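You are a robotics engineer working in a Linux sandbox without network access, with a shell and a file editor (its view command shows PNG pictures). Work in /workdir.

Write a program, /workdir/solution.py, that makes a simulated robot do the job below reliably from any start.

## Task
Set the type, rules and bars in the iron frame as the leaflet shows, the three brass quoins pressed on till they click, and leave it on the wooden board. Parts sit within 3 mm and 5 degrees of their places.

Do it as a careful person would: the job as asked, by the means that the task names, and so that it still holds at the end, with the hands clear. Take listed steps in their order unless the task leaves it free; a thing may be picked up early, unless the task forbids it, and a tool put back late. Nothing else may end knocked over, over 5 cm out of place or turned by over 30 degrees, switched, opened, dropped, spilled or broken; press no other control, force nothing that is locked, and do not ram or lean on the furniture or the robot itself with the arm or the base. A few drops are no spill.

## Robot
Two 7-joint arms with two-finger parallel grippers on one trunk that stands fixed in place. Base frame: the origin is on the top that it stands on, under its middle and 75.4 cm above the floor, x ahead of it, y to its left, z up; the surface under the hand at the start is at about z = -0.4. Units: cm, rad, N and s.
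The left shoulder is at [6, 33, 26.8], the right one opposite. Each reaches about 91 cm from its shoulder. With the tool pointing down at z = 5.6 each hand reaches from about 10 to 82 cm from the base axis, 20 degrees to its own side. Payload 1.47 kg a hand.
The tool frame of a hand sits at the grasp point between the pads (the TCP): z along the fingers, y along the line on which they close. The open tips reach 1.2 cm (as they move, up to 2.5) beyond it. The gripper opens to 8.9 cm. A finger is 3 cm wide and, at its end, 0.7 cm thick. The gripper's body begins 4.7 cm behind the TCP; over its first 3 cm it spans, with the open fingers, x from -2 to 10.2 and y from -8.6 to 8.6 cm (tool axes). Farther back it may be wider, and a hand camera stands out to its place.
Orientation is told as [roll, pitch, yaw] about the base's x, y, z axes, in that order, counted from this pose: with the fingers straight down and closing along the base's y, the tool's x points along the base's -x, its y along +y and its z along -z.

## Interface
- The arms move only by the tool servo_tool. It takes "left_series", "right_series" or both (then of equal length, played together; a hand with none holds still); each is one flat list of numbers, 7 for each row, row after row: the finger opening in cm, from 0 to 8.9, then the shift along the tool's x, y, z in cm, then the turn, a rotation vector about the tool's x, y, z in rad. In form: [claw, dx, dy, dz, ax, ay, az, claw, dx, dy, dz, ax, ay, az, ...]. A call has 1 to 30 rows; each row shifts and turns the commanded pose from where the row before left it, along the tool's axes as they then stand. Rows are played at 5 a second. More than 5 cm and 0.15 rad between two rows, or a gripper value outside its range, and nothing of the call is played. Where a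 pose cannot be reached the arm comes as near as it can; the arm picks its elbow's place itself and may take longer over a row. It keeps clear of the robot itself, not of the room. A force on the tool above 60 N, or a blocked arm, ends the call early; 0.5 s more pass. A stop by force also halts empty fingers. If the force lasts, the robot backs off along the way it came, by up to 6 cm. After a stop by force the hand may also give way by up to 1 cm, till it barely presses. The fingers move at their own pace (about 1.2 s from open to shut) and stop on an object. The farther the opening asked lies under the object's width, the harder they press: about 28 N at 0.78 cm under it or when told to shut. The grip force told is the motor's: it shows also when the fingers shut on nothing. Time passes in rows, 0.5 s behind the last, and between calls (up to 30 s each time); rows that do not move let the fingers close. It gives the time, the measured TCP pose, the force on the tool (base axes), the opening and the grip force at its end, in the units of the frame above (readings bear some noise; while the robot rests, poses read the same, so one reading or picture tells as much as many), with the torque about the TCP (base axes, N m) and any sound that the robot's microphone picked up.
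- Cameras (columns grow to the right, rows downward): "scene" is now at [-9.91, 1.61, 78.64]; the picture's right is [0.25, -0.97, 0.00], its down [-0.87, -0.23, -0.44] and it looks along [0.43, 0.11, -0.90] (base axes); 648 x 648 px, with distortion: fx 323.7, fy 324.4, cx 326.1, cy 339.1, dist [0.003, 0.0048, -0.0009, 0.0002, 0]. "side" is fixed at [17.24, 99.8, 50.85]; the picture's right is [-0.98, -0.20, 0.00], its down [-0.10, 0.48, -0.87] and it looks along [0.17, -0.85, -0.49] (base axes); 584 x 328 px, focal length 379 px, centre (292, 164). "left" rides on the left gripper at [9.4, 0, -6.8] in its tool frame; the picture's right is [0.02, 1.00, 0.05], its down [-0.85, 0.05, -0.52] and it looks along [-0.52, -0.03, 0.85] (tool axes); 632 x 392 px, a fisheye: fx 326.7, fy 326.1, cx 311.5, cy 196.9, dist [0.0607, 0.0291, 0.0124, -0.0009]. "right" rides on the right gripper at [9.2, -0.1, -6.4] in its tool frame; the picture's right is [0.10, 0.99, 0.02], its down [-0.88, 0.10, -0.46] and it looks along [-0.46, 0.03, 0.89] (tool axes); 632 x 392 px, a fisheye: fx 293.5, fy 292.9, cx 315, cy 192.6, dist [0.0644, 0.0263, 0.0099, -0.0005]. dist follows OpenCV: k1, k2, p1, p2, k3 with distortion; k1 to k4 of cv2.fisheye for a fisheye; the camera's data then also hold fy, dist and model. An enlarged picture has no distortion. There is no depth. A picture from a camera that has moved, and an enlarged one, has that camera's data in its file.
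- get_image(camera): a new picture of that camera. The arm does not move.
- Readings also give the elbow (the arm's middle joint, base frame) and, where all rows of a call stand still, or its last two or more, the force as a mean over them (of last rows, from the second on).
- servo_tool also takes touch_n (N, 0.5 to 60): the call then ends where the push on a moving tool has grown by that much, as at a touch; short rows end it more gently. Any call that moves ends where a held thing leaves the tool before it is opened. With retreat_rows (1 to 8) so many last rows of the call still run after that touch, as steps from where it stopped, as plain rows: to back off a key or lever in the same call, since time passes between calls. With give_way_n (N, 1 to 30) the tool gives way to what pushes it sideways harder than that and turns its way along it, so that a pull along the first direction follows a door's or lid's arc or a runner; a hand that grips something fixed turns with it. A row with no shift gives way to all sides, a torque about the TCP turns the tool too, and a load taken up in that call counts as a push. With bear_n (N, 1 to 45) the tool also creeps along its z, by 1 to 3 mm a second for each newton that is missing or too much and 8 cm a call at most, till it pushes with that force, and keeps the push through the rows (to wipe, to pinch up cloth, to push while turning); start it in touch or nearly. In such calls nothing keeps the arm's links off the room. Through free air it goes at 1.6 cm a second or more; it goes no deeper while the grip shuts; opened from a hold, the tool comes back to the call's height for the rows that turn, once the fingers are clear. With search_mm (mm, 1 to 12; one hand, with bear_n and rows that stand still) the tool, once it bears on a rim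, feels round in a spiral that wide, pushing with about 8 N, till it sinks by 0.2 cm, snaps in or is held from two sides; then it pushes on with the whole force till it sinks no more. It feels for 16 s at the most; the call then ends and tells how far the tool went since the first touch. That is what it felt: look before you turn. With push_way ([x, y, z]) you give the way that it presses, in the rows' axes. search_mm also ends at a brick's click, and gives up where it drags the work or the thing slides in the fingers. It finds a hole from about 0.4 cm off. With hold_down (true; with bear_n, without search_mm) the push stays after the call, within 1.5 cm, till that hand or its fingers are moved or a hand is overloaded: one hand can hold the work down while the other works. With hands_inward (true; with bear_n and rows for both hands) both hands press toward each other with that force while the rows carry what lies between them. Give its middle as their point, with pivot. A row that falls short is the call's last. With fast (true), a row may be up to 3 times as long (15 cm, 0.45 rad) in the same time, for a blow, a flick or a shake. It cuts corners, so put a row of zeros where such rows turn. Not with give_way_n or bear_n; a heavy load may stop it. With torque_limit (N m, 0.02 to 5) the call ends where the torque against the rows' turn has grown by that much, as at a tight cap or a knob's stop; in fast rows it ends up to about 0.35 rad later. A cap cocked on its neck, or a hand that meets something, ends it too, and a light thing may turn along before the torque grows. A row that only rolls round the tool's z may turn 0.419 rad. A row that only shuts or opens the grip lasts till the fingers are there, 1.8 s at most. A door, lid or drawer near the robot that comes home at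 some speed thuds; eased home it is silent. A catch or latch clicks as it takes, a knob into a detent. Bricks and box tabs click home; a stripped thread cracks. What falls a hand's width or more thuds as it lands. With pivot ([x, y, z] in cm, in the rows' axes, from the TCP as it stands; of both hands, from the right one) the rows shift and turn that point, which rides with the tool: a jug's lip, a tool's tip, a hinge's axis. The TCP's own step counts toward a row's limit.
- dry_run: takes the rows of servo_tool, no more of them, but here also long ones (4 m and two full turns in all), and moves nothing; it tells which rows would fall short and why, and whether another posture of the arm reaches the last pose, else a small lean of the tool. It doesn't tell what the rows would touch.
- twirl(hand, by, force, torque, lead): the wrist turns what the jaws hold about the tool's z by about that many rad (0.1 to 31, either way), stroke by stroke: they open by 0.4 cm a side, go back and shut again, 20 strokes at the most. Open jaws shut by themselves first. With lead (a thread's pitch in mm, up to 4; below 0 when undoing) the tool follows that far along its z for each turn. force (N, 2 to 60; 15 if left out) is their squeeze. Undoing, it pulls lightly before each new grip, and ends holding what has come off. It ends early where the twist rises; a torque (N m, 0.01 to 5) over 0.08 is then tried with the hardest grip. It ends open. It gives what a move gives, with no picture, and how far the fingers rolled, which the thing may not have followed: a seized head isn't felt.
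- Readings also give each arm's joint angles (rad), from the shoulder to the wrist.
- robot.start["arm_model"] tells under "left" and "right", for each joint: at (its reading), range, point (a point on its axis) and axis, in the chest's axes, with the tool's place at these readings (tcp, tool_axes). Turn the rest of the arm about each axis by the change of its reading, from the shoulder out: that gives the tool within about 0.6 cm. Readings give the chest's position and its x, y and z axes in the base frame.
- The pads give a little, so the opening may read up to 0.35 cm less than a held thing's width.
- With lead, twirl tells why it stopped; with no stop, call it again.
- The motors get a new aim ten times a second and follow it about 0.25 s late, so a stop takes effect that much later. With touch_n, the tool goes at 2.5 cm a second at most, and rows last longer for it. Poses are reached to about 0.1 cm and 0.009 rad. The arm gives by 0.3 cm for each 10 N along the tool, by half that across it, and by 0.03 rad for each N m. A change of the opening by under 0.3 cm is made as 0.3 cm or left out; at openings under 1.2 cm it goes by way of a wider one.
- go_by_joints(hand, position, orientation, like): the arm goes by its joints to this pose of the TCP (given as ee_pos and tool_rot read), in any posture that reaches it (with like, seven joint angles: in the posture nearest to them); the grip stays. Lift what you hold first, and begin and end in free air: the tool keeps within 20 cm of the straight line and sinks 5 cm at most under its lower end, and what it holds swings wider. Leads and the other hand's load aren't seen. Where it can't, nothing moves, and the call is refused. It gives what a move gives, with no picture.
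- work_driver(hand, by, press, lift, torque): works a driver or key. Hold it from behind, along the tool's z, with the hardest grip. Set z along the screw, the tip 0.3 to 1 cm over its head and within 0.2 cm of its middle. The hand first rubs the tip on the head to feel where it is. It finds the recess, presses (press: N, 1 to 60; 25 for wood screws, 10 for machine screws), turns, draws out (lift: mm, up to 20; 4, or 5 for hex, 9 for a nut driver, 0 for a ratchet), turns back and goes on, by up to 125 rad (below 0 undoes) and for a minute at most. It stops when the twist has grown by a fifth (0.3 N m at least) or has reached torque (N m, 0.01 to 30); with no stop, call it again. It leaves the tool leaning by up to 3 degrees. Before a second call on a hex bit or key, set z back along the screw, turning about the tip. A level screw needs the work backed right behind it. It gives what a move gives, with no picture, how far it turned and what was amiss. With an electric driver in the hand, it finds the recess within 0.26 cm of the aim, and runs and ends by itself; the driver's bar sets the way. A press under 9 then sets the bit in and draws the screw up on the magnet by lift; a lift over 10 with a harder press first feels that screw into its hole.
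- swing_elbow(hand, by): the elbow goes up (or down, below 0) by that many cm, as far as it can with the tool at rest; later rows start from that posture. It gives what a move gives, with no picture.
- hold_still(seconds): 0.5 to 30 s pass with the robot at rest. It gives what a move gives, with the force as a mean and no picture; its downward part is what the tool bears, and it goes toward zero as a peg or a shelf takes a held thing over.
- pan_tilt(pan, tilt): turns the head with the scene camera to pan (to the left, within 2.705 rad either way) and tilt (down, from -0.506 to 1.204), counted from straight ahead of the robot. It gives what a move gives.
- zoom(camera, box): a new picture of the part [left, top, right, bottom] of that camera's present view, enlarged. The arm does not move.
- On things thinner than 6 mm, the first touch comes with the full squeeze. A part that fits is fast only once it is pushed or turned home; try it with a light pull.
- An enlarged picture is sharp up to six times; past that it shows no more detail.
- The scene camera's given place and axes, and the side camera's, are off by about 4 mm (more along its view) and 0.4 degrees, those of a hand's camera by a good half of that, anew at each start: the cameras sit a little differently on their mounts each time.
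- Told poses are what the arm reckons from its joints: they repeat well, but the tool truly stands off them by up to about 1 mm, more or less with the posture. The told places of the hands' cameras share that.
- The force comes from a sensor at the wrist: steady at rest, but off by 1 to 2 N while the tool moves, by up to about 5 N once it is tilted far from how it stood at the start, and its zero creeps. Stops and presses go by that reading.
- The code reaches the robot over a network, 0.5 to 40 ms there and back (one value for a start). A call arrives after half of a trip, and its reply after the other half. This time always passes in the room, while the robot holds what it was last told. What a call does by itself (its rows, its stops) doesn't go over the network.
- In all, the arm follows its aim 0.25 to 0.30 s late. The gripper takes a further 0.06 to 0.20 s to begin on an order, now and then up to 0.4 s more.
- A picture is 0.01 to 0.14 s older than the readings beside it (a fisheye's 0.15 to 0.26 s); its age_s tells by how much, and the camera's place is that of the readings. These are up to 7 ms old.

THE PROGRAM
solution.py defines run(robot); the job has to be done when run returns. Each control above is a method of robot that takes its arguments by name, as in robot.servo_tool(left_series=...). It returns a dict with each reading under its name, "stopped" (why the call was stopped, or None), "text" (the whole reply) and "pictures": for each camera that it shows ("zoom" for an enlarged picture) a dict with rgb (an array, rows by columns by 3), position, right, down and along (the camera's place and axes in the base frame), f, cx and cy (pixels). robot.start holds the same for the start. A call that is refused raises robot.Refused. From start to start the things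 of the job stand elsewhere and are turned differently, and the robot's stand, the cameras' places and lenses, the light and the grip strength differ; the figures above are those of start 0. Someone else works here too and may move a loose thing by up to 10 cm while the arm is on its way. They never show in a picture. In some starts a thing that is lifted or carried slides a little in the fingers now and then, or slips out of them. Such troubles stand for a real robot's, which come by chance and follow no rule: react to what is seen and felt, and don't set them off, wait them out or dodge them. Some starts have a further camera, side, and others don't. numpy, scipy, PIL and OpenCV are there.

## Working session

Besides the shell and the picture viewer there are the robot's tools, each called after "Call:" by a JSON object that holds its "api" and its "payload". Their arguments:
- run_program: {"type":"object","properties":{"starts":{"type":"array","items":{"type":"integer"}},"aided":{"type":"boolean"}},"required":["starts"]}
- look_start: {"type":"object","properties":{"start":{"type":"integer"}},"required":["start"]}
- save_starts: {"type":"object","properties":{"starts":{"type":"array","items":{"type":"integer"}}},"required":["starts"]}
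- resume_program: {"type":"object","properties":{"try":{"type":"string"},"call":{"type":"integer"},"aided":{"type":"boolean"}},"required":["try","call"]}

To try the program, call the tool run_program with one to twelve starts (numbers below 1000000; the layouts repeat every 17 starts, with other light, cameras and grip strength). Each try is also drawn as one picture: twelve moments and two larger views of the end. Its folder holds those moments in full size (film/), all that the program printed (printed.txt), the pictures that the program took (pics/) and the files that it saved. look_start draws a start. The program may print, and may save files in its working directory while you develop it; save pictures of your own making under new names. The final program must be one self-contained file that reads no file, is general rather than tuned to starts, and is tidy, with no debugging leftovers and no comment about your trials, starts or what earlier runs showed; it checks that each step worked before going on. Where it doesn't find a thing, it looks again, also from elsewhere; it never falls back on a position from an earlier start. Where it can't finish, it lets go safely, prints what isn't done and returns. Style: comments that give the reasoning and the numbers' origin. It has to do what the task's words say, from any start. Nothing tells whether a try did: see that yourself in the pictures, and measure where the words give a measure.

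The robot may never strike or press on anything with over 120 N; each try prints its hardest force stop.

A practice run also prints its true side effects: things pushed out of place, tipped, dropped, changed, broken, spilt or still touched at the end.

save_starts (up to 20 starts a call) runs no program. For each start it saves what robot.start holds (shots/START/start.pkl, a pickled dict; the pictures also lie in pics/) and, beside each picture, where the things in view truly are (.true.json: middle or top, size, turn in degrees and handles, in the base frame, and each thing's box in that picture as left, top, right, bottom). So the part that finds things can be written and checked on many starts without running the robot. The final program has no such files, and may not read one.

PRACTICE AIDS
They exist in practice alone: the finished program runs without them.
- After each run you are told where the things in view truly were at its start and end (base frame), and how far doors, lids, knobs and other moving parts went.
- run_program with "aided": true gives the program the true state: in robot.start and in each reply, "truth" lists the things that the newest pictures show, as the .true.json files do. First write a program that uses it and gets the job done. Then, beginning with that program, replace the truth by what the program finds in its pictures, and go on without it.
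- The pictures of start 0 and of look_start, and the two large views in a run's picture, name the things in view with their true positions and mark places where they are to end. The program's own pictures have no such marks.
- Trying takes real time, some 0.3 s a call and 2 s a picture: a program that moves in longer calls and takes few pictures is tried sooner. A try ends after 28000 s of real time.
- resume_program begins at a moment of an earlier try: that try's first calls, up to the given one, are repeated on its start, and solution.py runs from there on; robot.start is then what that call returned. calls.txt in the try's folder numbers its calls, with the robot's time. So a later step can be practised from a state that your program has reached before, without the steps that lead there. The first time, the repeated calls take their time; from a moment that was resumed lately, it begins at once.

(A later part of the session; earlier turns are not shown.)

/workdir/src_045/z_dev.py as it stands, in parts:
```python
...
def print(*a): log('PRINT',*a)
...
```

Call:
{"api": "run_program", "payload": {"starts": [277,278,279,280,281,282,283,284,285,286,287,288]}}

```text
start 277: the program ran to its end; ended at 946 s after 670 calls; force stops 0; side effects: none; picture: runs/046_start277/film.png
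truly, at the start (base frame, cm): iron frame middle [27.6, -7.7, 1.4], turned -89.0 degrees; wooden board top [29.5, -7.7, -0.5], turned -89.0 degrees; wooden rule middle [39.8, -28.6, 1.5], turned 104.0 degrees; star ornament middle [28.3, 14.4, 1.5], turned 31.0 degrees; wood letter n middle [37.3, 20.6, 1.5], turned -90.0 degrees; wood letter e middle [39.5, -0.6, 1.5], turned -173.0 degrees; wood letter p middle [19.8, 27.9, 1.5], turned -100.0 degrees; wood letter o middle [40.6, 7.9, 1.5], turned -88.0 degrees; star ornament middle [21.3, 16.3, 1.5], turned -118.0 degrees; wooden rule middle [34.4, -30.7, 1.5], turned 94.0 degrees; wood letter o middle [34.9, 29.0, 1.5], turned -107.0 degrees; wood letter i middle [21.2, 8.4, 1.5], turned -89.0 degrees; wood letter d middle [35.8, 8.7, 1.5], turned 104.0 degrees; wood letter u middle [28.4, 28.7, 1.5], turned -173.0 degrees; wood letter t middle [22.0, 21.7, 1.5], turned 36.0 degrees; wood letter s middle [29.7, 20.1, 1.5], turned 163.0 degrees
truly, at the end (base frame, cm): iron frame middle [27.7, -7.7, 1.4], turned -89.0 degrees; wooden board top [29.5, -7.7, -0.5], turned -89.0 degrees; wooden rule middle [24.3, -6.0, 2.0], turned 91.0 degrees; star ornament middle [31.7, 1.0, 2.0], turned 91.0 degrees; wood letter n middle [31.7, -1.7, 2.0], turned -89.0 degrees; wood letter e middle [31.8, -4.6, 2.0], turned -89.0 degrees; wood letter p middle [31.8, -7.3, 2.0], turned -89.0 degrees; wood letter o middle [31.8, -10.3, 2.0], turned -89.0 degrees; star ornament middle [31.9, -12.9, 2.0], turned -89.0 degrees; wooden rule middle [29.3, -6.0, 2.0], turned 91.0 degrees; wood letter o middle [26.7, 0.4, 2.0], turned -89.0 degrees; wood letter i middle [26.7, -1.9, 2.0], turned -89.0 degrees; wood letter d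 middle [26.8, -4.1, 2.0], turned -89.0 degrees; wood letter u middle [26.8, -7.2, 2.0], turned -89.0 degrees; wood letter t middle [26.8, -10.1, 2.0], turned -89.0 degrees; wood letter s middle [26.9, -12.7, 2.0], turned 91.0 degrees
The forme is set and all three quoins have clicked.

start 278: the program ran to its end; ended at 1049 s after 710 calls; force stops 0; side effects: none; picture: runs/046_start278/film.png
truly, at the start (base frame, cm): iron frame middle [25.7, 10.7, 1.6], turned -105.0 degrees; wooden board top [27.6, 10.2, -0.3], turned -105.0 degrees; wooden rule middle [31.4, -10.1, 1.7], turned 76.0 degrees; star ornament middle [39.6, 15.6, 1.7], turned 178.0 degrees; wood letter n middle [43.3, 38.2, 1.7], turned -116.0 degrees; wood letter e middle [14.4, 42.6, 0.9], turned 0.0 degrees; wood letter p middle [34.1, 33.8, 1.7], turned 46.0 degrees; wood letter o middle [39.1, 21.7, 1.7], turned 133.0 degrees; star ornament middle [24.9, 32.8, 1.7], turned 75.0 degrees; wooden rule middle [27.8, -11.4, 1.7], turned 75.0 degrees; wood letter o middle [40.0, 8.8, 1.7], turned -163.0 degrees; wood letter i middle [23.4, 27.1, 1.7], turned -105.0 degrees; wood letter d middle [31.0, 25.1, 1.7], turned -105.0 degrees; wood letter u middle [27.3, 45.7, 1.7], turned 70.0 degrees; wood letter t middle [40.8, 27.4, 1.7], turned 53.0 degrees; wood letter s middle [37.1, 39.8, 1.7], turned 77.0 degrees
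truly, at the end (base frame, cm): iron frame middle [25.7, 10.7, 1.6], turned -105.0 degrees; wooden board top [27.6, 10.2, -0.3], turned -105.0 degrees; wooden rule middle [27.8, 11.9, 2.2], turned 75.0 degrees; star ornament middle [32.0, 18.0, 2.2], turned -105.0 degrees; wood letter n middle [31.3, 15.4, 2.2], turned -105.0 degrees; wood letter e middle [30.5, 12.6, 2.2], turned -105.0 degrees; wood letter p middle [29.8, 10.0, 2.2], turned -105.0 degrees; wood letter o middle [27.0, 18.8, 2.2], turned -105.0 degrees; star ornament middle [28.4, 4.5, 2.2], turned 75.0 degrees; wooden rule middle [22.9, 13.2, 2.2], turned 75.0 degrees; wood letter o middle [29.1, 7.1, 2.2], turned -105.0 degrees; wood letter i middle [26.4, 16.5, 2.2], turned -105.0 degrees; wood letter d middle [25.8, 14.4, 2.2], turned -105.0 degrees; wood letter u middle [25.0, 11.4, 2.2], turned -105.0 degrees; wood letter t middle [24.3, 8.6, 2.2], turned -105.0 degrees; wood letter s middle [23.6, 6.1, 2.2], turned 75.0 degrees
The forme is set and all three quoins have clicked.

start 279: the program ran to its end; ended at 989 s after 697 calls; force stops 0; side effects: none; picture: runs/046_start279/film.png
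truly, at the start (base frame, cm): iron frame middle [28.5, 4.7, 1.2], turned -91.0 degrees; wooden board top [30.5, 4.7, -0.7], turned -91.0 degrees; wooden rule middle [39.5, -17.9, 1.4], turned 89.0 degrees; star ornament middle [29.1, 26.0, 1.4], turned 97.0 degrees; wood letter n middle [37.6, 32.4, 1.4], turned -178.0 degrees; wood letter e middle [43.5, 4.6, 1.4], turned 173.0 degrees; wood letter p middle [43.7, 16.1, 1.4], turned 80.0 degrees; wood letter o middle [39.0, 19.7, 1.4], turned 95.0 degrees; star ornament middle [20.6, 27.4, 1.4], turned 76.0 degrees; wooden rule middle [35.7, -16.7, 1.4], turned 89.0 degrees; wood letter o middle [21.2, 38.8, 1.4], turned 33.0 degrees; wood letter i middle [22.4, 20.4, 1.4], turned -91.0 degrees; wood letter d middle [30.3, 20.2, 1.4], turned -91.0 degrees; wood letter u middle [39.3, 39.4, 1.4], turned -178.0 degrees; wood letter t middle [39.9, 25.8, 1.4], turned -98.0 degrees; wood letter s middle [21.0, 32.4, 1.4], turned -117.0 degrees
truly, at the end (base frame, cm): iron frame middle [28.5, 4.7, 1.2], turned -91.0 degrees; wooden board top [30.5, 4.7, -0.7], turned -91.0 degrees; wooden rule middle [25.2, 6.5, 1.9], turned 89.0 degrees; star ornament middle [32.9, 13.3, 1.9], turned 89.0 degrees; wood letter n middle [32.8, 10.6, 1.9], turned 89.0 degrees; wood letter e middle [32.7, 7.7, 1.9], turned -91.0 degrees; wood letter p middle [32.7, 5.0, 1.9], turned -91.0 degrees; wood letter o middle [32.6, 2.0, 1.9], turned 89.0 degrees; star ornament middle [32.5, -0.7, 1.9], turned 89.0 degrees; wooden rule middle [30.2, 6.4, 1.9], turned 89.0 degrees; wood letter o middle [27.9, 12.8, 1.9], turned -91.0 degrees; wood letter i middle [27.8, 10.5, 1.9], turned -91.0 degrees; wood letter d middle [27.8, 8.3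, 1.9], turned -91.0 degrees; wood letter u middle [27.7, 5.2, 1.9], turned -91.0 degrees; wood letter t middle [27.6, 2.4, 1.9], turned -91.0 degrees; wood letter s middle [27.6, -0.3, 1.9], turned -91.0 degrees
The forme is set and all three quoins have clicked.

start 280: the program ran to its end; ended at 1155 s after 758 calls; force stops 0; side effects: none; picture: runs/046_start280/film.png
truly, at the start (base frame, cm): iron frame middle [25.6, 11.4, 1.7], turned -104.0 degrees; wooden board top [27.5, 10.9, -0.2], turned -104.0 degrees; wooden rule middle [35.4, 4.5, 1.9], turned 79.0 degrees; star ornament middle [32.2, 32.8, 1.9], turned 79.0 degrees; wood letter n middle [25.2, 43.9, 1.9], turned 165.0 degrees; wood letter e middle [13.8, 42.5, 1.0], turned 158.0 degrees; wood letter p middle [40.9, 27.4, 1.9], turned 71.0 degrees; wood letter o middle [41.0, 18.6, 1.9], turned -54.0 degrees; star ornament middle [23.6, 35.3, 1.9], turned 94.0 degrees; wooden rule middle [28.7, -11.6, 1.9], turned 81.0 degrees; wood letter o middle [33.8, 45.0, 1.9], turned 169.0 degrees; wood letter i middle [23.1, 27.9, 1.9], turned -104.0 degrees; wood letter d middle [30.7, 26.0, 1.9], turned -104.0 degrees; wood letter u middle [43.8, 40.4, 1.9], turned -17.0 degrees; wood letter t middle [40.1, 34.2, 1.9], turned -120.0 degrees; wood letter s middle [35.1, 37.2, 1.9], turned 77.0 degrees
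truly, at the end (base frame, cm): iron frame middle [25.6, 11.4, 1.7], turned -104.0 degrees; wooden board top [27.5, 10.9, -0.2], turned -104.0 degrees; wooden rule middle [32.5, 11.5, 2.4], turned 76.0 degrees; star ornament middle [31.7, 18.8, 2.4], turned 76.0 degrees; wood letter n middle [31.1, 16.2, 2.4], turned 76.0 degrees; wood letter e middle [30.4, 13.4, 2.4], turned -104.0 degrees; wood letter p middle [29.8, 10.8, 2.4], turned -104.0 degrees; wood letter o middle [29.0, 7.9, 2.4], turned -104.0 degrees; star ornament middle [28.4, 5.3, 2.4], turned 76.0 degrees; wooden rule middle [22.8, 13.8, 2.4], turned 76.0 degrees; wood letter o middle [26.7, 19.5, 2.4], turned 76.0 degrees; wood letter i middle [26.2, 17.3, 2.4], turned -104.0 degrees; wood letter d middle [25.7, 15.1, 2.4], turned -104.0 degrees; wood letter u middle [24.9, 12.1, 2.4], turned -104.0 degrees; wood letter t middle [24.2, 9.3, 2.4], turned -104.0 degrees; wood letter s middle [23.6, 6.7, 2.4], turned 76.0 degrees
the short bar did not come along
The forme is set and all three quoins have clicked.

start 281: the program ran to its end; ended at 999 s after 731 calls; force stops 0; side effects: none; picture: runs/046_start281/film.png
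truly, at the start (base frame, cm): iron frame middle [27.1, 2.2, 1.3], turned -91.0 degrees; wooden board top [29.1, 2.1, -0.5], turned -91.0 degrees; wooden rule middle [38.9, -21.3, 1.5], turned -81.0 degrees; star ornament middle [29.5, 24.7, 1.5], turned 150.0 degrees; wood letter n middle [39.3, 6.5, 1.5], turned -105.0 degrees; wood letter e middle [28.4, 32.1, 1.5], turned 82.0 degrees; wood letter p middle [38.5, 30.8, 1.5], turned 113.0 degrees; wood letter o middle [36.6, 19.8, 1.5], turned 161.0 degrees; star ornament middle [20.3, 25.4, 1.5], turned -82.0 degrees; wooden rule middle [34.8, -19.6, 1.5], turned 94.0 degrees; wood letter o middle [35.8, 36.9, 1.5], turned -23.0 degrees; wood letter i middle [21.1, 18.5, 1.5], turned -91.0 degrees; wood letter d middle [40.4, 13.0, 1.5], turned -80.0 degrees; wood letter u middle [19.4, 38.2, 1.5], turned -79.0 degrees; wood letter t middle [41.0, 17.5, 1.5], turned 71.0 degrees; wood letter s middle [20.4, 31.5, 1.5], turned 82.0 degrees
truly, at the end (base frame, cm): iron frame middle [27.1, 2.2, 1.3], turned -91.0 degrees; wooden board top [29.1, 2.1, -0.5], turned -91.0 degrees; wooden rule middle [23.8, 3.9, 2.0], turned -91.0 degrees; star ornament middle [31.5, 10.7, 2.0], turned 89.0 degrees; wood letter n middle [31.4, 8.0, 2.0], turned -91.0 degrees; wood letter e middle [31.4, 5.1, 2.0], turned -91.0 degrees; wood letter p middle [31.3, 2.5, 2.0], turned -91.0 degrees; wood letter o middle [31.3, -0.6, 2.0], turned 89.0 degrees; star ornament middle [31.2, -3.2, 2.0], turned -91.0 degrees; wooden rule middle [28.8, 3.8, 2.0], turned 89.0 degrees; wood letter o middle [26.5, 10.3, 2.0], turned -91.0 degrees; wood letter i middle [26.4, 8.0, 2.0], turned -91.0 degrees; wood letter d middle [26.4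, 5.7, 2.0], turned -91.0 degrees; wood letter u middle [26.3, 2.7, 2.0], turned -91.0 degrees; wood letter t middle [26.3, -0.2, 2.0], turned -91.0 degrees; wood letter s middle [26.2, -2.9, 2.0], turned 89.0 degrees
the T did not come along
The forme is set and all three quoins have clicked.

start 282: the program ran to its end; ended at 1225 s after 871 calls; force stops 0; side effects: none; picture: runs/046_start282/film.png
truly, at the start (base frame, cm): iron frame middle [30.5, 4.6, 0.9], turned -80.0 degrees; wooden board top [32.4, 4.9, -0.9], turned -80.0 degrees; wooden rule middle [44.8, -16.2, 1.1], turned 104.0 degrees; star ornament middle [28.6, 27.7, 1.1], turned 37.0 degrees; wood letter n middle [16.6, 35.9, 1.1], turned -65.0 degrees; wood letter e middle [27.1, 33.2, 1.1], turned -85.0 degrees; wood letter p middle [43.5, 10.6, 1.1], turned -100.0 degrees; wood letter o middle [37.6, 21.1, 1.1], turned -52.0 degrees; star ornament middle [21.6, 26.9, 1.1], turned -128.0 degrees; wooden rule middle [40.5, -15.1, 1.1], turned 88.0 degrees; wood letter o middle [42.0, 21.8, 1.1], turned 173.0 degrees; wood letter i middle [21.9, 19.5, 1.1], turned -80.0 degrees; wood letter d middle [29.2, 20.8, 1.1], turned -80.0 degrees; wood letter u middle [25.6, 40.5, 1.1], turned 132.0 degrees; wood letter t middle [36.1, 33.9, 1.1], turned 160.0 degrees; wood letter s middle [19.8, 31.9, 1.1], turned 100.0 degrees
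truly, at the end (base frame, cm): iron frame middle [30.6, 4.7, 0.9], turned -80.0 degrees; wooden board top [32.4, 4.9, -0.9], turned -80.0 degrees; wooden rule middle [27.0, 5.8, 1.6], turned 100.0 degrees; star ornament middle [33.2, 13.9, 1.6], turned 100.0 degrees; wood letter n middle [33.7, 11.3, 1.6], turned -80.0 degrees; wood letter e middle [34.2, 8.4, 1.6], turned -80.0 degrees; wood letter p middle [34.6, 5.8, 1.6], turned -80.0 degrees; wood letter o middle [35.1, 2.8, 1.6], turned -80.0 degrees; star ornament middle [35.6, 0.2, 1.6], turned -80.0 degrees; wooden rule middle [36.9, 7.5, 1.6], turned 100.0 degrees; wood letter o middle [28.4, 12.5, 1.6], turned -80.0 degrees; wood letter i middle [28.8, 10.3, 1.6], turned -80.0 degrees; wood letter d middle [29.2, 8.0, 1.6], turned -80.0 degrees; wood letter u middle [29.7, 5.0, 1.6], turned -80.0 degrees; wood letter t middle [30.2, 2.2, 1.6], turned -80.0 degrees; wood letter s middle [30.6, -0.4, 1.6], turned 100.0 degrees
the star is not where it was
the quoin does not go down on its pin
The forme is set and all three quoins have clicked.

start 283: the program ran to its end; ended at 930 s after 687 calls; force stops 0; side effects: none; picture: runs/046_start283/film.png
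truly, at the start (base frame, cm): iron frame middle [27.0, -1.8, 1.2], turned -93.0 degrees; wooden board top [29.0, -1.9, -0.7], turned -93.0 degrees; wooden rule middle [38.4, -22.5, 1.4], turned 90.0 degrees; star ornament middle [29.7, 20.1, 1.4], turned 60.0 degrees; wood letter n middle [37.2, 26.6, 1.4], turned 114.0 degrees; wood letter e middle [35.8, 20.3, 1.4], turned -9.0 degrees; wood letter p middle [41.0, 6.2, 1.4], turned -149.0 degrees; wood letter o middle [35.9, 13.7, 1.4], turned 115.0 degrees; star ornament middle [23.0, 21.4, 1.4], turned 114.0 degrees; wooden rule middle [32.4, -23.4, 1.4], turned 95.0 degrees; wood letter o middle [37.8, 33.3, 1.4], turned 130.0 degrees; wood letter i middle [21.7, 14.4, 1.4], turned -93.0 degrees; wood letter d middle [31.9, 31.6, 1.4], turned -169.0 degrees; wood letter u middle [22.0, 34.1, 1.4], turned -149.0 degrees; wood letter t middle [30.4, 24.8, 1.4], turned -28.0 degrees; wood letter s middle [21.8, 27.7, 1.4], turned 89.0 degrees
truly, at the end (base frame, cm): iron frame middle [27.1, -1.7, 1.2], turned -93.0 degrees; wooden board top [29.0, -1.9, -0.7], turned -93.0 degrees; wooden rule middle [23.8, 0.1, 1.9], turned 87.0 degrees; star ornament middle [31.7, 6.6, 1.9], turned 87.0 degrees; wood letter n middle [31.6, 4.0, 1.9], turned 87.0 degrees; wood letter e middle [31.4, 1.1, 1.9], turned -93.0 degrees; wood letter p middle [31.2, -1.6, 1.9], turned -93.0 degrees; wood letter o middle [31.1, -4.6, 1.9], turned 87.0 degrees; star ornament middle [30.9, -7.3, 1.9], turned 87.0 degrees; wooden rule middle [33.8, -0.5, 1.9], turned 87.0 degrees; wood letter o middle [26.7, 6.4, 1.9], turned 87.0 degrees; wood letter i middle [26.6, 4.1, 1.9], turned -93.0 degrees; wood letter d middle [26.4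, 1.8, 1.9], turned -93.0 degrees; wood letter u middle [26.3, -1.2, 1.9], turned -93.0 degrees; wood letter t middle [26.1, -4.1, 1.9], turned -93.0 degrees; wood letter s middle [25.9, -6.7, 1.9], turned 87.0 degrees
The forme is set and all three quoins have clicked.

start 284: the program ran to its end; ended at 972 s after 691 calls; force stops 0; side effects: none; picture: runs/046_start284/film.png
truly, at the start (base frame, cm): iron frame middle [28.8, -4.5, 1.7], turned -89.0 degrees; wooden board top [30.8, -4.5, -0.2], turned -89.0 degrees; wooden rule middle [40.6, -23.9, 1.9], turned 89.0 degrees; star ornament middle [29.9, 16.7, 1.9], turned 102.0 degrees; wood letter n middle [43.6, 2.5, 1.9], turned -125.0 degrees; wood letter e middle [3.2, 22.0, 1.0], turned 150.0 degrees; wood letter p middle [22.8, 29.1, 1.9], turned 11.0 degrees; wood letter o middle [36.9, 12.1, 1.9], turned 176.0 degrees; star ornament middle [20.7, 19.2, 1.9], turned 107.0 degrees; wooden rule middle [37.3, -27.5, 1.9], turned -100.0 degrees; wood letter o middle [37.3, 27.3, 1.9], turned 25.0 degrees; wood letter i middle [22.1, 10.6, 1.9], turned -89.0 degrees; wood letter d middle [30.0, 10.8, 1.9], turned -89.0 degrees; wood letter u middle [37.2, 18.2, 1.9], turned -91.0 degrees; wood letter t middle [28.9, 30.0, 1.9], turned -144.0 degrees; wood letter s middle [29.8, 22.7, 1.9], turned 35.0 degrees
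truly, at the end (base frame, cm): iron frame middle [28.8, -4.5, 1.7], turned -89.0 degrees; wooden board top [30.8, -4.5, -0.2], turned -89.0 degrees; wooden rule middle [35.5, -2.7, 2.4], turned 91.0 degrees; star ornament middle [32.8, 4.2, 2.4], turned 91.0 degrees; wood letter n middle [32.9, 1.5, 2.4], turned -89.0 degrees; wood letter e middle [32.9, -1.4, 2.4], turned -89.0 degrees; wood letter p middle [33.0, -4.1, 2.4], turned -89.0 degrees; wood letter o middle [33.1, -7.1, 2.4], turned 91.0 degrees; star ornament middle [33.1, -9.7, 2.4], turned 91.0 degrees; wooden rule middle [25.5, -2.9, 2.4], turned -89.0 degrees; wood letter o middle [27.8, 3.6, 2.4], turned -89.0 degrees; wood letter i middle [27.9, 1.3, 2.4], turned -89.0 degrees; wood letter d middle [27.9, -1.0, 2.4], turned -89.0 degrees; wood letter u middle [28.0, -4.0, 2.4], turned -89.0 degrees; wood letter t middle [28.0, -6.9, 2.4], turned -89.0 degrees; wood letter s middle [28.1, -9.6, 2.4], turned 91.0 degrees
The forme is set and all three quoins have clicked.

start 285: the program ran to its end; ended at 1002 s after 728 calls; force stops 0; side effects: none; picture: runs/046_start285/film.png
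truly, at the start (base frame, cm): iron frame middle [28.0, -0.6, 0.9], turned -91.0 degrees; wooden board top [29.9, -0.6, -1.0], turned -91.0 degrees; wooden rule middle [38.8, -23.8, 1.0], turned 91.0 degrees; star ornament middle [27.8, 20.6, 1.0], turned 78.0 degrees; wood letter n middle [37.1, 14.6, 1.0], turned 85.0 degrees; wood letter e middle [27.8, 28.0, 1.0], turned 69.0 degrees; wood letter p middle [42.9, 5.8, 1.0], turned -160.0 degrees; wood letter o middle [19.9, 33.1, 1.0], turned 124.0 degrees; star ornament middle [9.8, 22.0, 0.2], turned -179.0 degrees; wooden rule middle [35.4, -23.5, 1.0], turned 88.0 degrees; wood letter o middle [38.4, 33.3, 1.0], turned -154.0 degrees; wood letter i middle [22.0, 14.7, 1.0], turned -91.0 degrees; wood letter d middle [29.6, 14.7, 1.0], turned -91.0 degrees; wood letter u middle [39.0, 25.4, 1.0], turned -163.0 degrees; wood letter t middle [42.3, 13.4, 1.0], turned 121.0 degrees; wood letter s middle [20.1, 27.3, 1.0], turned -75.0 degrees
truly, at the end (base frame, cm): iron frame middle [28.0, -0.6, 0.9], turned -91.0 degrees; wooden board top [29.9, -0.6, -1.0], turned -91.0 degrees; wooden rule middle [24.7, 1.1, 1.5], turned 89.0 degrees; star ornament middle [32.3, 8.0, 1.5], turned 89.0 degrees; wood letter n middle [32.2, 5.3, 1.5], turned 89.0 degrees; wood letter e middle [32.2, 2.4, 1.5], turned -91.0 degrees; wood letter p middle [32.2, -0.2, 1.5], turned -91.0 degrees; wood letter o middle [32.1, -3.3, 1.5], turned 89.0 degrees; star ornament middle [32.1, -5.9, 1.5], turned -91.0 degrees; wooden rule middle [29.7, 1.1, 1.5], turned 89.0 degrees; wood letter o middle [27.3, 7.5, 1.5], turned 89.0 degrees; wood letter i middle [27.2, 5.2, 1.5], turned -91.0 degrees; wood letter d middle [27.2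, 3.0, 1.5], turned -91.0 degrees; wood letter u middle [27.2, -0.1, 1.5], turned -91.0 degrees; wood letter t middle [27.1, -2.9, 1.5], turned -91.0 degrees; wood letter s middle [27.1, -5.6, 1.5], turned -91.0 degrees
The forme is set and all three quoins have clicked.

start 286: the program ran to its end; ended at 1016 s after 734 calls; force stops 0; side effects: none; picture: runs/046_start286/film.png
truly, at the start (base frame, cm): iron frame middle [29.8, -1.7, 1.2], turned -83.0 degrees; wooden board top [31.7, -1.4, -0.7], turned -83.0 degrees; wooden rule middle [45.0, -22.0, 1.3], turned 107.0 degrees; star ornament middle [28.3, 21.9, 1.3], turned -74.0 degrees; wood letter n middle [34.5, 34.5, 1.3], turned 116.0 degrees; wood letter e middle [19.0, 25.6, 1.3], turned 85.0 degrees; wood letter p middle [20.8, 31.0, 1.3], turned -24.0 degrees; wood letter o middle [43.5, 3.9, 1.3], turned -140.0 degrees; star ornament middle [22.9, 19.5, 1.3], turned 65.0 degrees; wooden rule middle [40.1, -23.5, 1.3], turned 90.0 degrees; wood letter o middle [35.0, 26.5, 1.3], turned 71.0 degrees; wood letter i middle [21.8, 13.5, 1.3], turned -83.0 degrees; wood letter d middle [39.1, 13.7, 1.3], turned 144.0 degrees; wood letter u middle [26.0, 33.4, 1.3], turned -152.0 degrees; wood letter t middle [28.7, 27.9, 1.3], turned 11.0 degrees; wood letter s middle [37.3, 19.8, 1.3], turned -33.0 degrees
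truly, at the end (base frame, cm): iron frame middle [29.8, -1.6, 1.2], turned -83.0 degrees; wooden board top [31.7, -1.4, -0.7], turned -83.0 degrees; wooden rule middle [26.3, -0.3, 1.8], turned 97.0 degrees; star ornament middle [34.6, -6.4, 1.8], turned -83.0 degrees; wood letter n middle [33.3, 4.8, 1.8], turned 97.0 degrees; wood letter e middle [33.6, 1.9, 1.8], turned -83.0 degrees; wood letter p middle [33.9, -0.8, 1.8], turned -83.0 degrees; wood letter o middle [34.3, -3.8, 1.8], turned -83.0 degrees; star ornament middle [33.0, 7.5, 1.8], turned 97.0 degrees; wooden rule middle [31.3, 0.2, 1.8], turned 97.0 degrees; wood letter o middle [28.0, 6.3, 1.8], turned 97.0 degrees; wood letter i middle [28.3, 4.1, 1.8], turned -83.0 degrees; wood letter d middle [28.6, 1.8, 1.8], turned -83.0 degrees; wood letter u middle [28.9, -1.2, 1.8], turned -83.0 degrees; wood letter t middle [29.3, -4.1, 1.8], turned -83.0 degrees; wood letter s middle [29.6, -6.7, 1.8], turned -83.0 degrees
the quoin did not come along
The forme is set and all three quoins have clicked.

start 287: the program ran to its end; ended at 968 s after 712 calls; force stops 0; side effects: none; picture: runs/046_start287/film.png
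truly, at the start (base frame, cm): iron frame middle [30.0, -6.3, 1.5], turned -93.0 degrees; wooden board top [32.0, -6.4, -0.3], turned -93.0 degrees; wooden rule middle [40.3, -29.3, 1.7], turned 89.0 degrees; star ornament middle [46.8, 2.2, 1.7], turned -30.0 degrees; wood letter n middle [38.8, 8.2, 1.7], turned 120.0 degrees; wood letter e middle [8.9, 20.3, 0.9], turned -120.0 degrees; wood letter p middle [25.5, 26.3, 1.7], turned 15.0 degrees; wood letter o middle [42.5, -11.1, 1.7], turned 97.0 degrees; star ornament middle [26.0, 16.4, 1.7], turned -72.0 degrees; wooden rule middle [36.4, -28.9, 1.7], turned -100.0 degrees; wood letter o middle [43.2, 27.0, 1.7], turned 170.0 degrees; wood letter i middle [24.4, 9.7, 1.7], turned -93.0 degrees; wood letter d middle [32.4, 9.3, 1.7], turned -93.0 degrees; wood letter u middle [41.6, 15.9, 1.7], turned 26.0 degrees; wood letter t middle [35.4, 27.7, 1.7], turned 45.0 degrees; wood letter s middle [31.9, 19.3, 1.7], turned -98.0 degrees
truly, at the end (base frame, cm): iron frame middle [30.1, -6.2, 1.5], turned -93.0 degrees; wooden board top [32.0, -6.4, -0.3], turned -93.0 degrees; wooden rule middle [26.8, -4.4, 2.2], turned 87.0 degrees; star ornament middle [34.7, 2.2, 2.2], turned -93.0 degrees; wood letter n middle [34.6, -0.5, 2.2], turned 87.0 degrees; wood letter e middle [34.4, -3.4, 2.2], turned -93.0 degrees; wood letter p middle [34.3, -6.1, 2.2], turned -93.0 degrees; wood letter o middle [34.1, -9.1, 2.2], turned 87.0 degrees; star ornament middle [33.9, -11.7, 2.2], turned -93.0 degrees; wooden rule middle [31.8, -4.6, 2.2], turned -93.0 degrees; wood letter o middle [29.7, 1.9, 2.2], turned 87.0 degrees; wood letter i middle [29.6, -0.4, 2.2], turned -93.0 degrees; wood letter d middle [29.4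, -2.6, 2.2], turned -93.0 degrees; wood letter u middle [29.3, -5.7, 2.2], turned -93.0 degrees; wood letter t middle [29.1, -8.5, 2.2], turned -93.0 degrees; wood letter s middle [29.0, -11.2, 2.2], turned -93.0 degrees
The forme is set and all three quoins have clicked.

start 288: the program ran to its end; ended at 981 s after 668 calls; force stops 0; side effects: none; picture: runs/046_start288/film.png
truly, at the start (base frame, cm): iron frame middle [26.4, 9.2, 1.5], turned -105.0 degrees; wooden board top [28.2, 8.7, -0.4], turned -105.0 degrees; wooden rule middle [33.9, -12.7, 1.6], turned 61.0 degrees; star ornament middle [44.1, 20.3, 1.6], turned -104.0 degrees; wood letter n middle [42.7, 32.4, 1.6], turned 52.0 degrees; wood letter e middle [29.3, 37.4, 1.6], turned 121.0 degrees; wood letter p middle [36.7, 42.0, 1.6], turned 81.0 degrees; wood letter o middle [40.4, 5.0, 1.6], turned 47.0 degrees; star ornament middle [23.8, 32.7, 1.6], turned 94.0 degrees; wooden rule middle [28.1, -12.8, 1.6], turned 75.0 degrees; wood letter o middle [39.0, 28.5, 1.6], turned -28.0 degrees; wood letter i middle [24.5, 25.5, 1.6], turned -105.0 degrees; wood letter d middle [42.5, 40.8, 1.6], turned -169.0 degrees; wood letter u middle [41.5, 13.1, 1.6], turned -178.0 degrees; wood letter t middle [27.6, 42.7, 1.6], turned 87.0 degrees; wood letter s middle [33.5, 33.3, 1.6], turned 10.0 degrees
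truly, at the end (base frame, cm): iron frame middle [26.4, 9.2, 1.5], turned -105.0 degrees; wooden board top [28.2, 8.7, -0.4], turned -105.0 degrees; wooden rule middle [23.6, 11.7, 2.1], turned 75.0 degrees; star ornament middle [32.7, 16.5, 2.1], turned -105.0 degrees; wood letter n middle [32.0, 13.9, 2.1], turned 75.0 degrees; wood letter e middle [31.2, 11.1, 2.1], turned -105.0 degrees; wood letter p middle [30.5, 8.5, 2.1], turned -105.0 degrees; wood letter o middle [29.8, 5.6, 2.1], turned 75.0 degrees; star ornament middle [29.1, 3.0, 2.1], turned 75.0 degrees; wooden rule middle [28.5, 10.4, 2.1], turned 75.0 degrees; wood letter o middle [27.7, 17.2, 2.1], turned -105.0 degrees; wood letter i middle [27.1, 15.0, 2.1], turned -105.0 degrees; wood letter d middle [26.5, 12.8, 2.1], turned -105.0 degrees; wood letter u middle [25.7, 9.9, 2.1], turned -105.0 degrees; wood letter t middle [25.0, 7.1, 2.1], turned -105.0 degrees; wood letter s middle [24.3, 4.5, 2.1], turned -105.0 degrees
The forme is set and all three quoins have clicked.
```

```bash
cd /workdir && cmp solution.py final_a.py && echo same && wc -l solution.py && ls runs | grep '^046' && ls runs/046_start277 && ls runs/046_start277/pics | tail -8 && ls runs/046_start277/film
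```

```text
same
2164 solution.py
046_start277
046_start278
046_start279
046_start280
046_start281
046_start282
046_start283
046_start284
046_start285
046_start286
046_start287
046_start288
calls.txt
film
film.png
pics
printed.txt
solution.py
675_right.json
675_right.png
692_right.json
692_right.png
694_right.json
694_right.png
701_right.json
701_right.png
00_0s.png
01_32s.png
02_86s.png
03_143s.png
04_181s.png
05_226s.png
06_319s.png
07_398s.png
08_493s.png
09_613s.png
10_845s.png
11_946s.png
```

```bash
cd /workdir && cat mont.py && sed -n 1,140p solution.py
```

```text
import sys
from PIL import Image
def mont(files,out,cols,scale=1):
    ims=[Image.open(f).convert('RGB') if isinstance(f,str) else Image.fromarray(f) for f in files]
    w=max(i.width for i in ims);h=max(i.height for i in ims)
    rows=(len(ims)+cols-1)//cols
    W=Image.new('RGB',(w*cols,h*rows))
    for k,i in enumerate(ims): W.paste(i,(w*(k%cols),h*(k//cols)))
    if scale!=1: W=W.resize((int(W.width*scale),int(W.height*scale)),Image.LANCZOS)
    W.save(out)
if __name__=='__main__':
    mont(sys.argv[4:],sys.argv[1],int(sys.argv[2]),float(sys.argv[3]))
"""Set the letterpress forme "OPEN STUDIO" in the iron frame and lock it with the quoins.

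Every part is found by matching the edges of its solid model in the pictures.
A finger needs room beside the part that it holds, so a part is set down a
finger's thickness short of its place and then slid home towards the frame's red
corner, which squares it up against its neighbours.  Lengths are in cm, angles
in rad, forces in N; a pose is a 4 x 4 matrix in the robot's base frame.
"""
import itertools
import re
from collections import Counter, namedtuple

import cv2
import numpy as np
from scipy import fft
from scipy.spatial.transform import Rotation

PI = np.pi
X, Y, Z = np.eye(3)


class Trouble(Exception):
    """A step did not work; the message says what was seen or felt."""


class Hemmed(Trouble):
    """The fingers have no room beside a part."""


class Lost(Exception):
    """A thing has been looked for everywhere, in vain."""


# ---------------------------------------------------------------- geometry

def turn(vector):
    """The rotation matrix of a rotation vector."""
    return cv2.Rodrigues(np.asarray(vector, float))[0]


def make_pose(position=(0, 0, 0), axes=np.eye(3)):
    pose = np.eye(4)
    pose[:3, :3], pose[:3, 3] = axes, position
    return pose


def flat_pose(x, y, z, yaw=0.0):
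    return make_pose((x, y, z), turn(Z * yaw))


def inverse(pose):
    return make_pose(-pose[:3, 3] @ pose[:3, :3], pose[:3, :3].T)


def apply(pose, points):
    return np.asarray(points, float) @ pose[:3, :3].T + pose[:3, 3]


def shifted(pose, shift):
    return make_pose(pose[:3, 3] + shift, pose[:3, :3])


def yaw_of(pose):
    return np.arctan2(pose[1, 0], pose[0, 0])


def wrap(angle, period=2 * PI):
    return (angle + period / 2) % period - period / 2


def mismatch(one, two):
    """The distance and the angle between two poses."""
    return (np.linalg.norm(one[:3, 3] - two[:3, 3]),
            Rotation.from_matrix(one[:3, :3].T @ two[:3, :3]).magnitude())


def unit(vectors):
    return vectors / np.maximum(np.linalg.norm(vectors, axis=-1, keepdims=True), 1e-9)


class Box:
    """A solid block between the corners `low` and `high`, given in the axes of `pose`."""

    def __init__(self, pose, low, high):
        low, high = np.array(low, float), np.array(high, float)
        self.axes = pose[:3, :3]
        self.middle = apply(pose, (low + high) / 2)
        self.half = abs(high - low) / 2
        self.foot, self.top = self.middle[2] + np.array([-1, 1]) * (abs(self.axes[2]) @ self.half)

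    def upper_face(self):
        """Which of its axes stands most nearly upright, that axis pointing up, and the height."""
        k = np.argmax(abs(self.axes[2]))
        return k, self.axes[:, k] * np.sign(self.axes[2, k]), 2 * self.half[k]

    def corners(self):
        signs = np.array(list(itertools.product((-1, 1), repeat=3)))
        return self.middle + (signs * self.half) @ self.axes.T

    def gap(self, other):
        return least_gap([self], [other])

    def distance(self, points):
        outside = abs((points - self.middle) @ self.axes) - self.half
        return np.linalg.norm(np.maximum(outside, 0), axis=-1)

    def hides(self, eye, points):
        """Which sight lines pass through the block before they reach their points."""
        start = (eye - self.middle) @ self.axes
        rays = (points - eye) @ self.axes + 1e-9
        one, two = (-self.half - start) / rays, (self.half - start) / rays
        enter, leave = np.minimum(one, two).max(-1), np.maximum(one, two).min(-1)
        return (enter < leave) & (enter < 1) & (enter > 0)


def least_gap(boxes, others, sideways=False):
    """The least clearance between two groups of blocks; below 0 they overlap.

    Each pair is measured along the way that parts it best: across a face, or across two edges.
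    With `sideways`, what passes over a thing by a millimetre counts as well clear of it.
    """
    if not others:
        return 99.0
    (a, at_a, half_a), (b, at_b, half_b) = (
        map(np.array, zip(*((box.axes.T, box.middle, box.half) for box in group)))
        for group in (boxes, others))
    a, b = np.broadcast_arrays(a[:, None], b)
    across = unit(np.cross(a.repeat(3, 2), np.tile(b, (3, 1))) + 1e-6)
    ways = np.concatenate([a, b, across], 2).swapaxes(2, 3)
    gaps = (abs((at_b - at_a[:, None])[:, :, None] @ ways)
            - half_a[:, None, None] @ abs(a @ ways) - half_b[:, None] @ abs(b @ ways)).max((2, 3))
    if sideways:
        feet, tops = [box.foot for box in boxes], [box.top for box in others]
        gaps += 9 * (np.subtract.outer(feet, tops) > 0.09)
    return gaps.min()


# ---------------------------------------------------------------- the kit
# Sizes of the kit's parts, measured on them and on the leaflet's view from above.
# A part's own origin is the middle of its foot.
```

```bash
cd /workdir && cmp solution.py runs/046_start277/solution.py && echo "run used this file"; python3 - <<'E'
from PIL import Image
im=Image.open('runs/046_start277/film.png'); print(im.size)
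E
F=""; for s in 277 278 279 280 281 282; do F="$F $(ls runs/046_start$s/pics/*.png | sort -V | tail -1)"; done; echo $F; python3 mont.py end_a.png 2 1 $F
F=""; for s in 283 284 285 286 287 288; do F="$F $(ls runs/046_start$s/pics/*.png | sort -V | tail -1)"; done; echo $F; python3 mont.py end_b.png 2 1 $F
for s in $(seq 277 288); do echo "== $s"; cat runs/046_start$s/printed.txt; done
```

```text
run used this file
(1280, 1000)
runs/046_start277/pics/701_right.png runs/046_start278/pics/733_right.png runs/046_start279/pics/729_right.png runs/046_start280/pics/784_right.png runs/046_start281/pics/756_right.png runs/046_start282/pics/891_right.png
runs/046_start283/pics/719_right.png runs/046_start284/pics/719_right.png runs/046_start285/pics/754_right.png runs/046_start286/pics/752_right.png runs/046_start287/pics/732_right.png runs/046_start288/pics/696_right.png
== 277
The forme is set and all three quoins have clicked.
== 278
The forme is set and all three quoins have clicked.
== 279
The forme is set and all three quoins have clicked.
== 280
the short bar did not come along
The forme is set and all three quoins have clicked.
== 281
the T did not come along
The forme is set and all three quoins have clicked.
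== 282
the star is not where it was
the quoin does not go down on its pin
The forme is set and all three quoins have clicked.
== 283
The forme is set and all three quoins have clicked.
== 284
The forme is set and all three quoins have clicked.
== 285
The forme is set and all three quoins have clicked.
== 286
the quoin did not come along
The forme is set and all three quoins have clicked.
== 287
The forme is set and all three quoins have clicked.
== 288
The forme is set and all three quoins have clicked.
```

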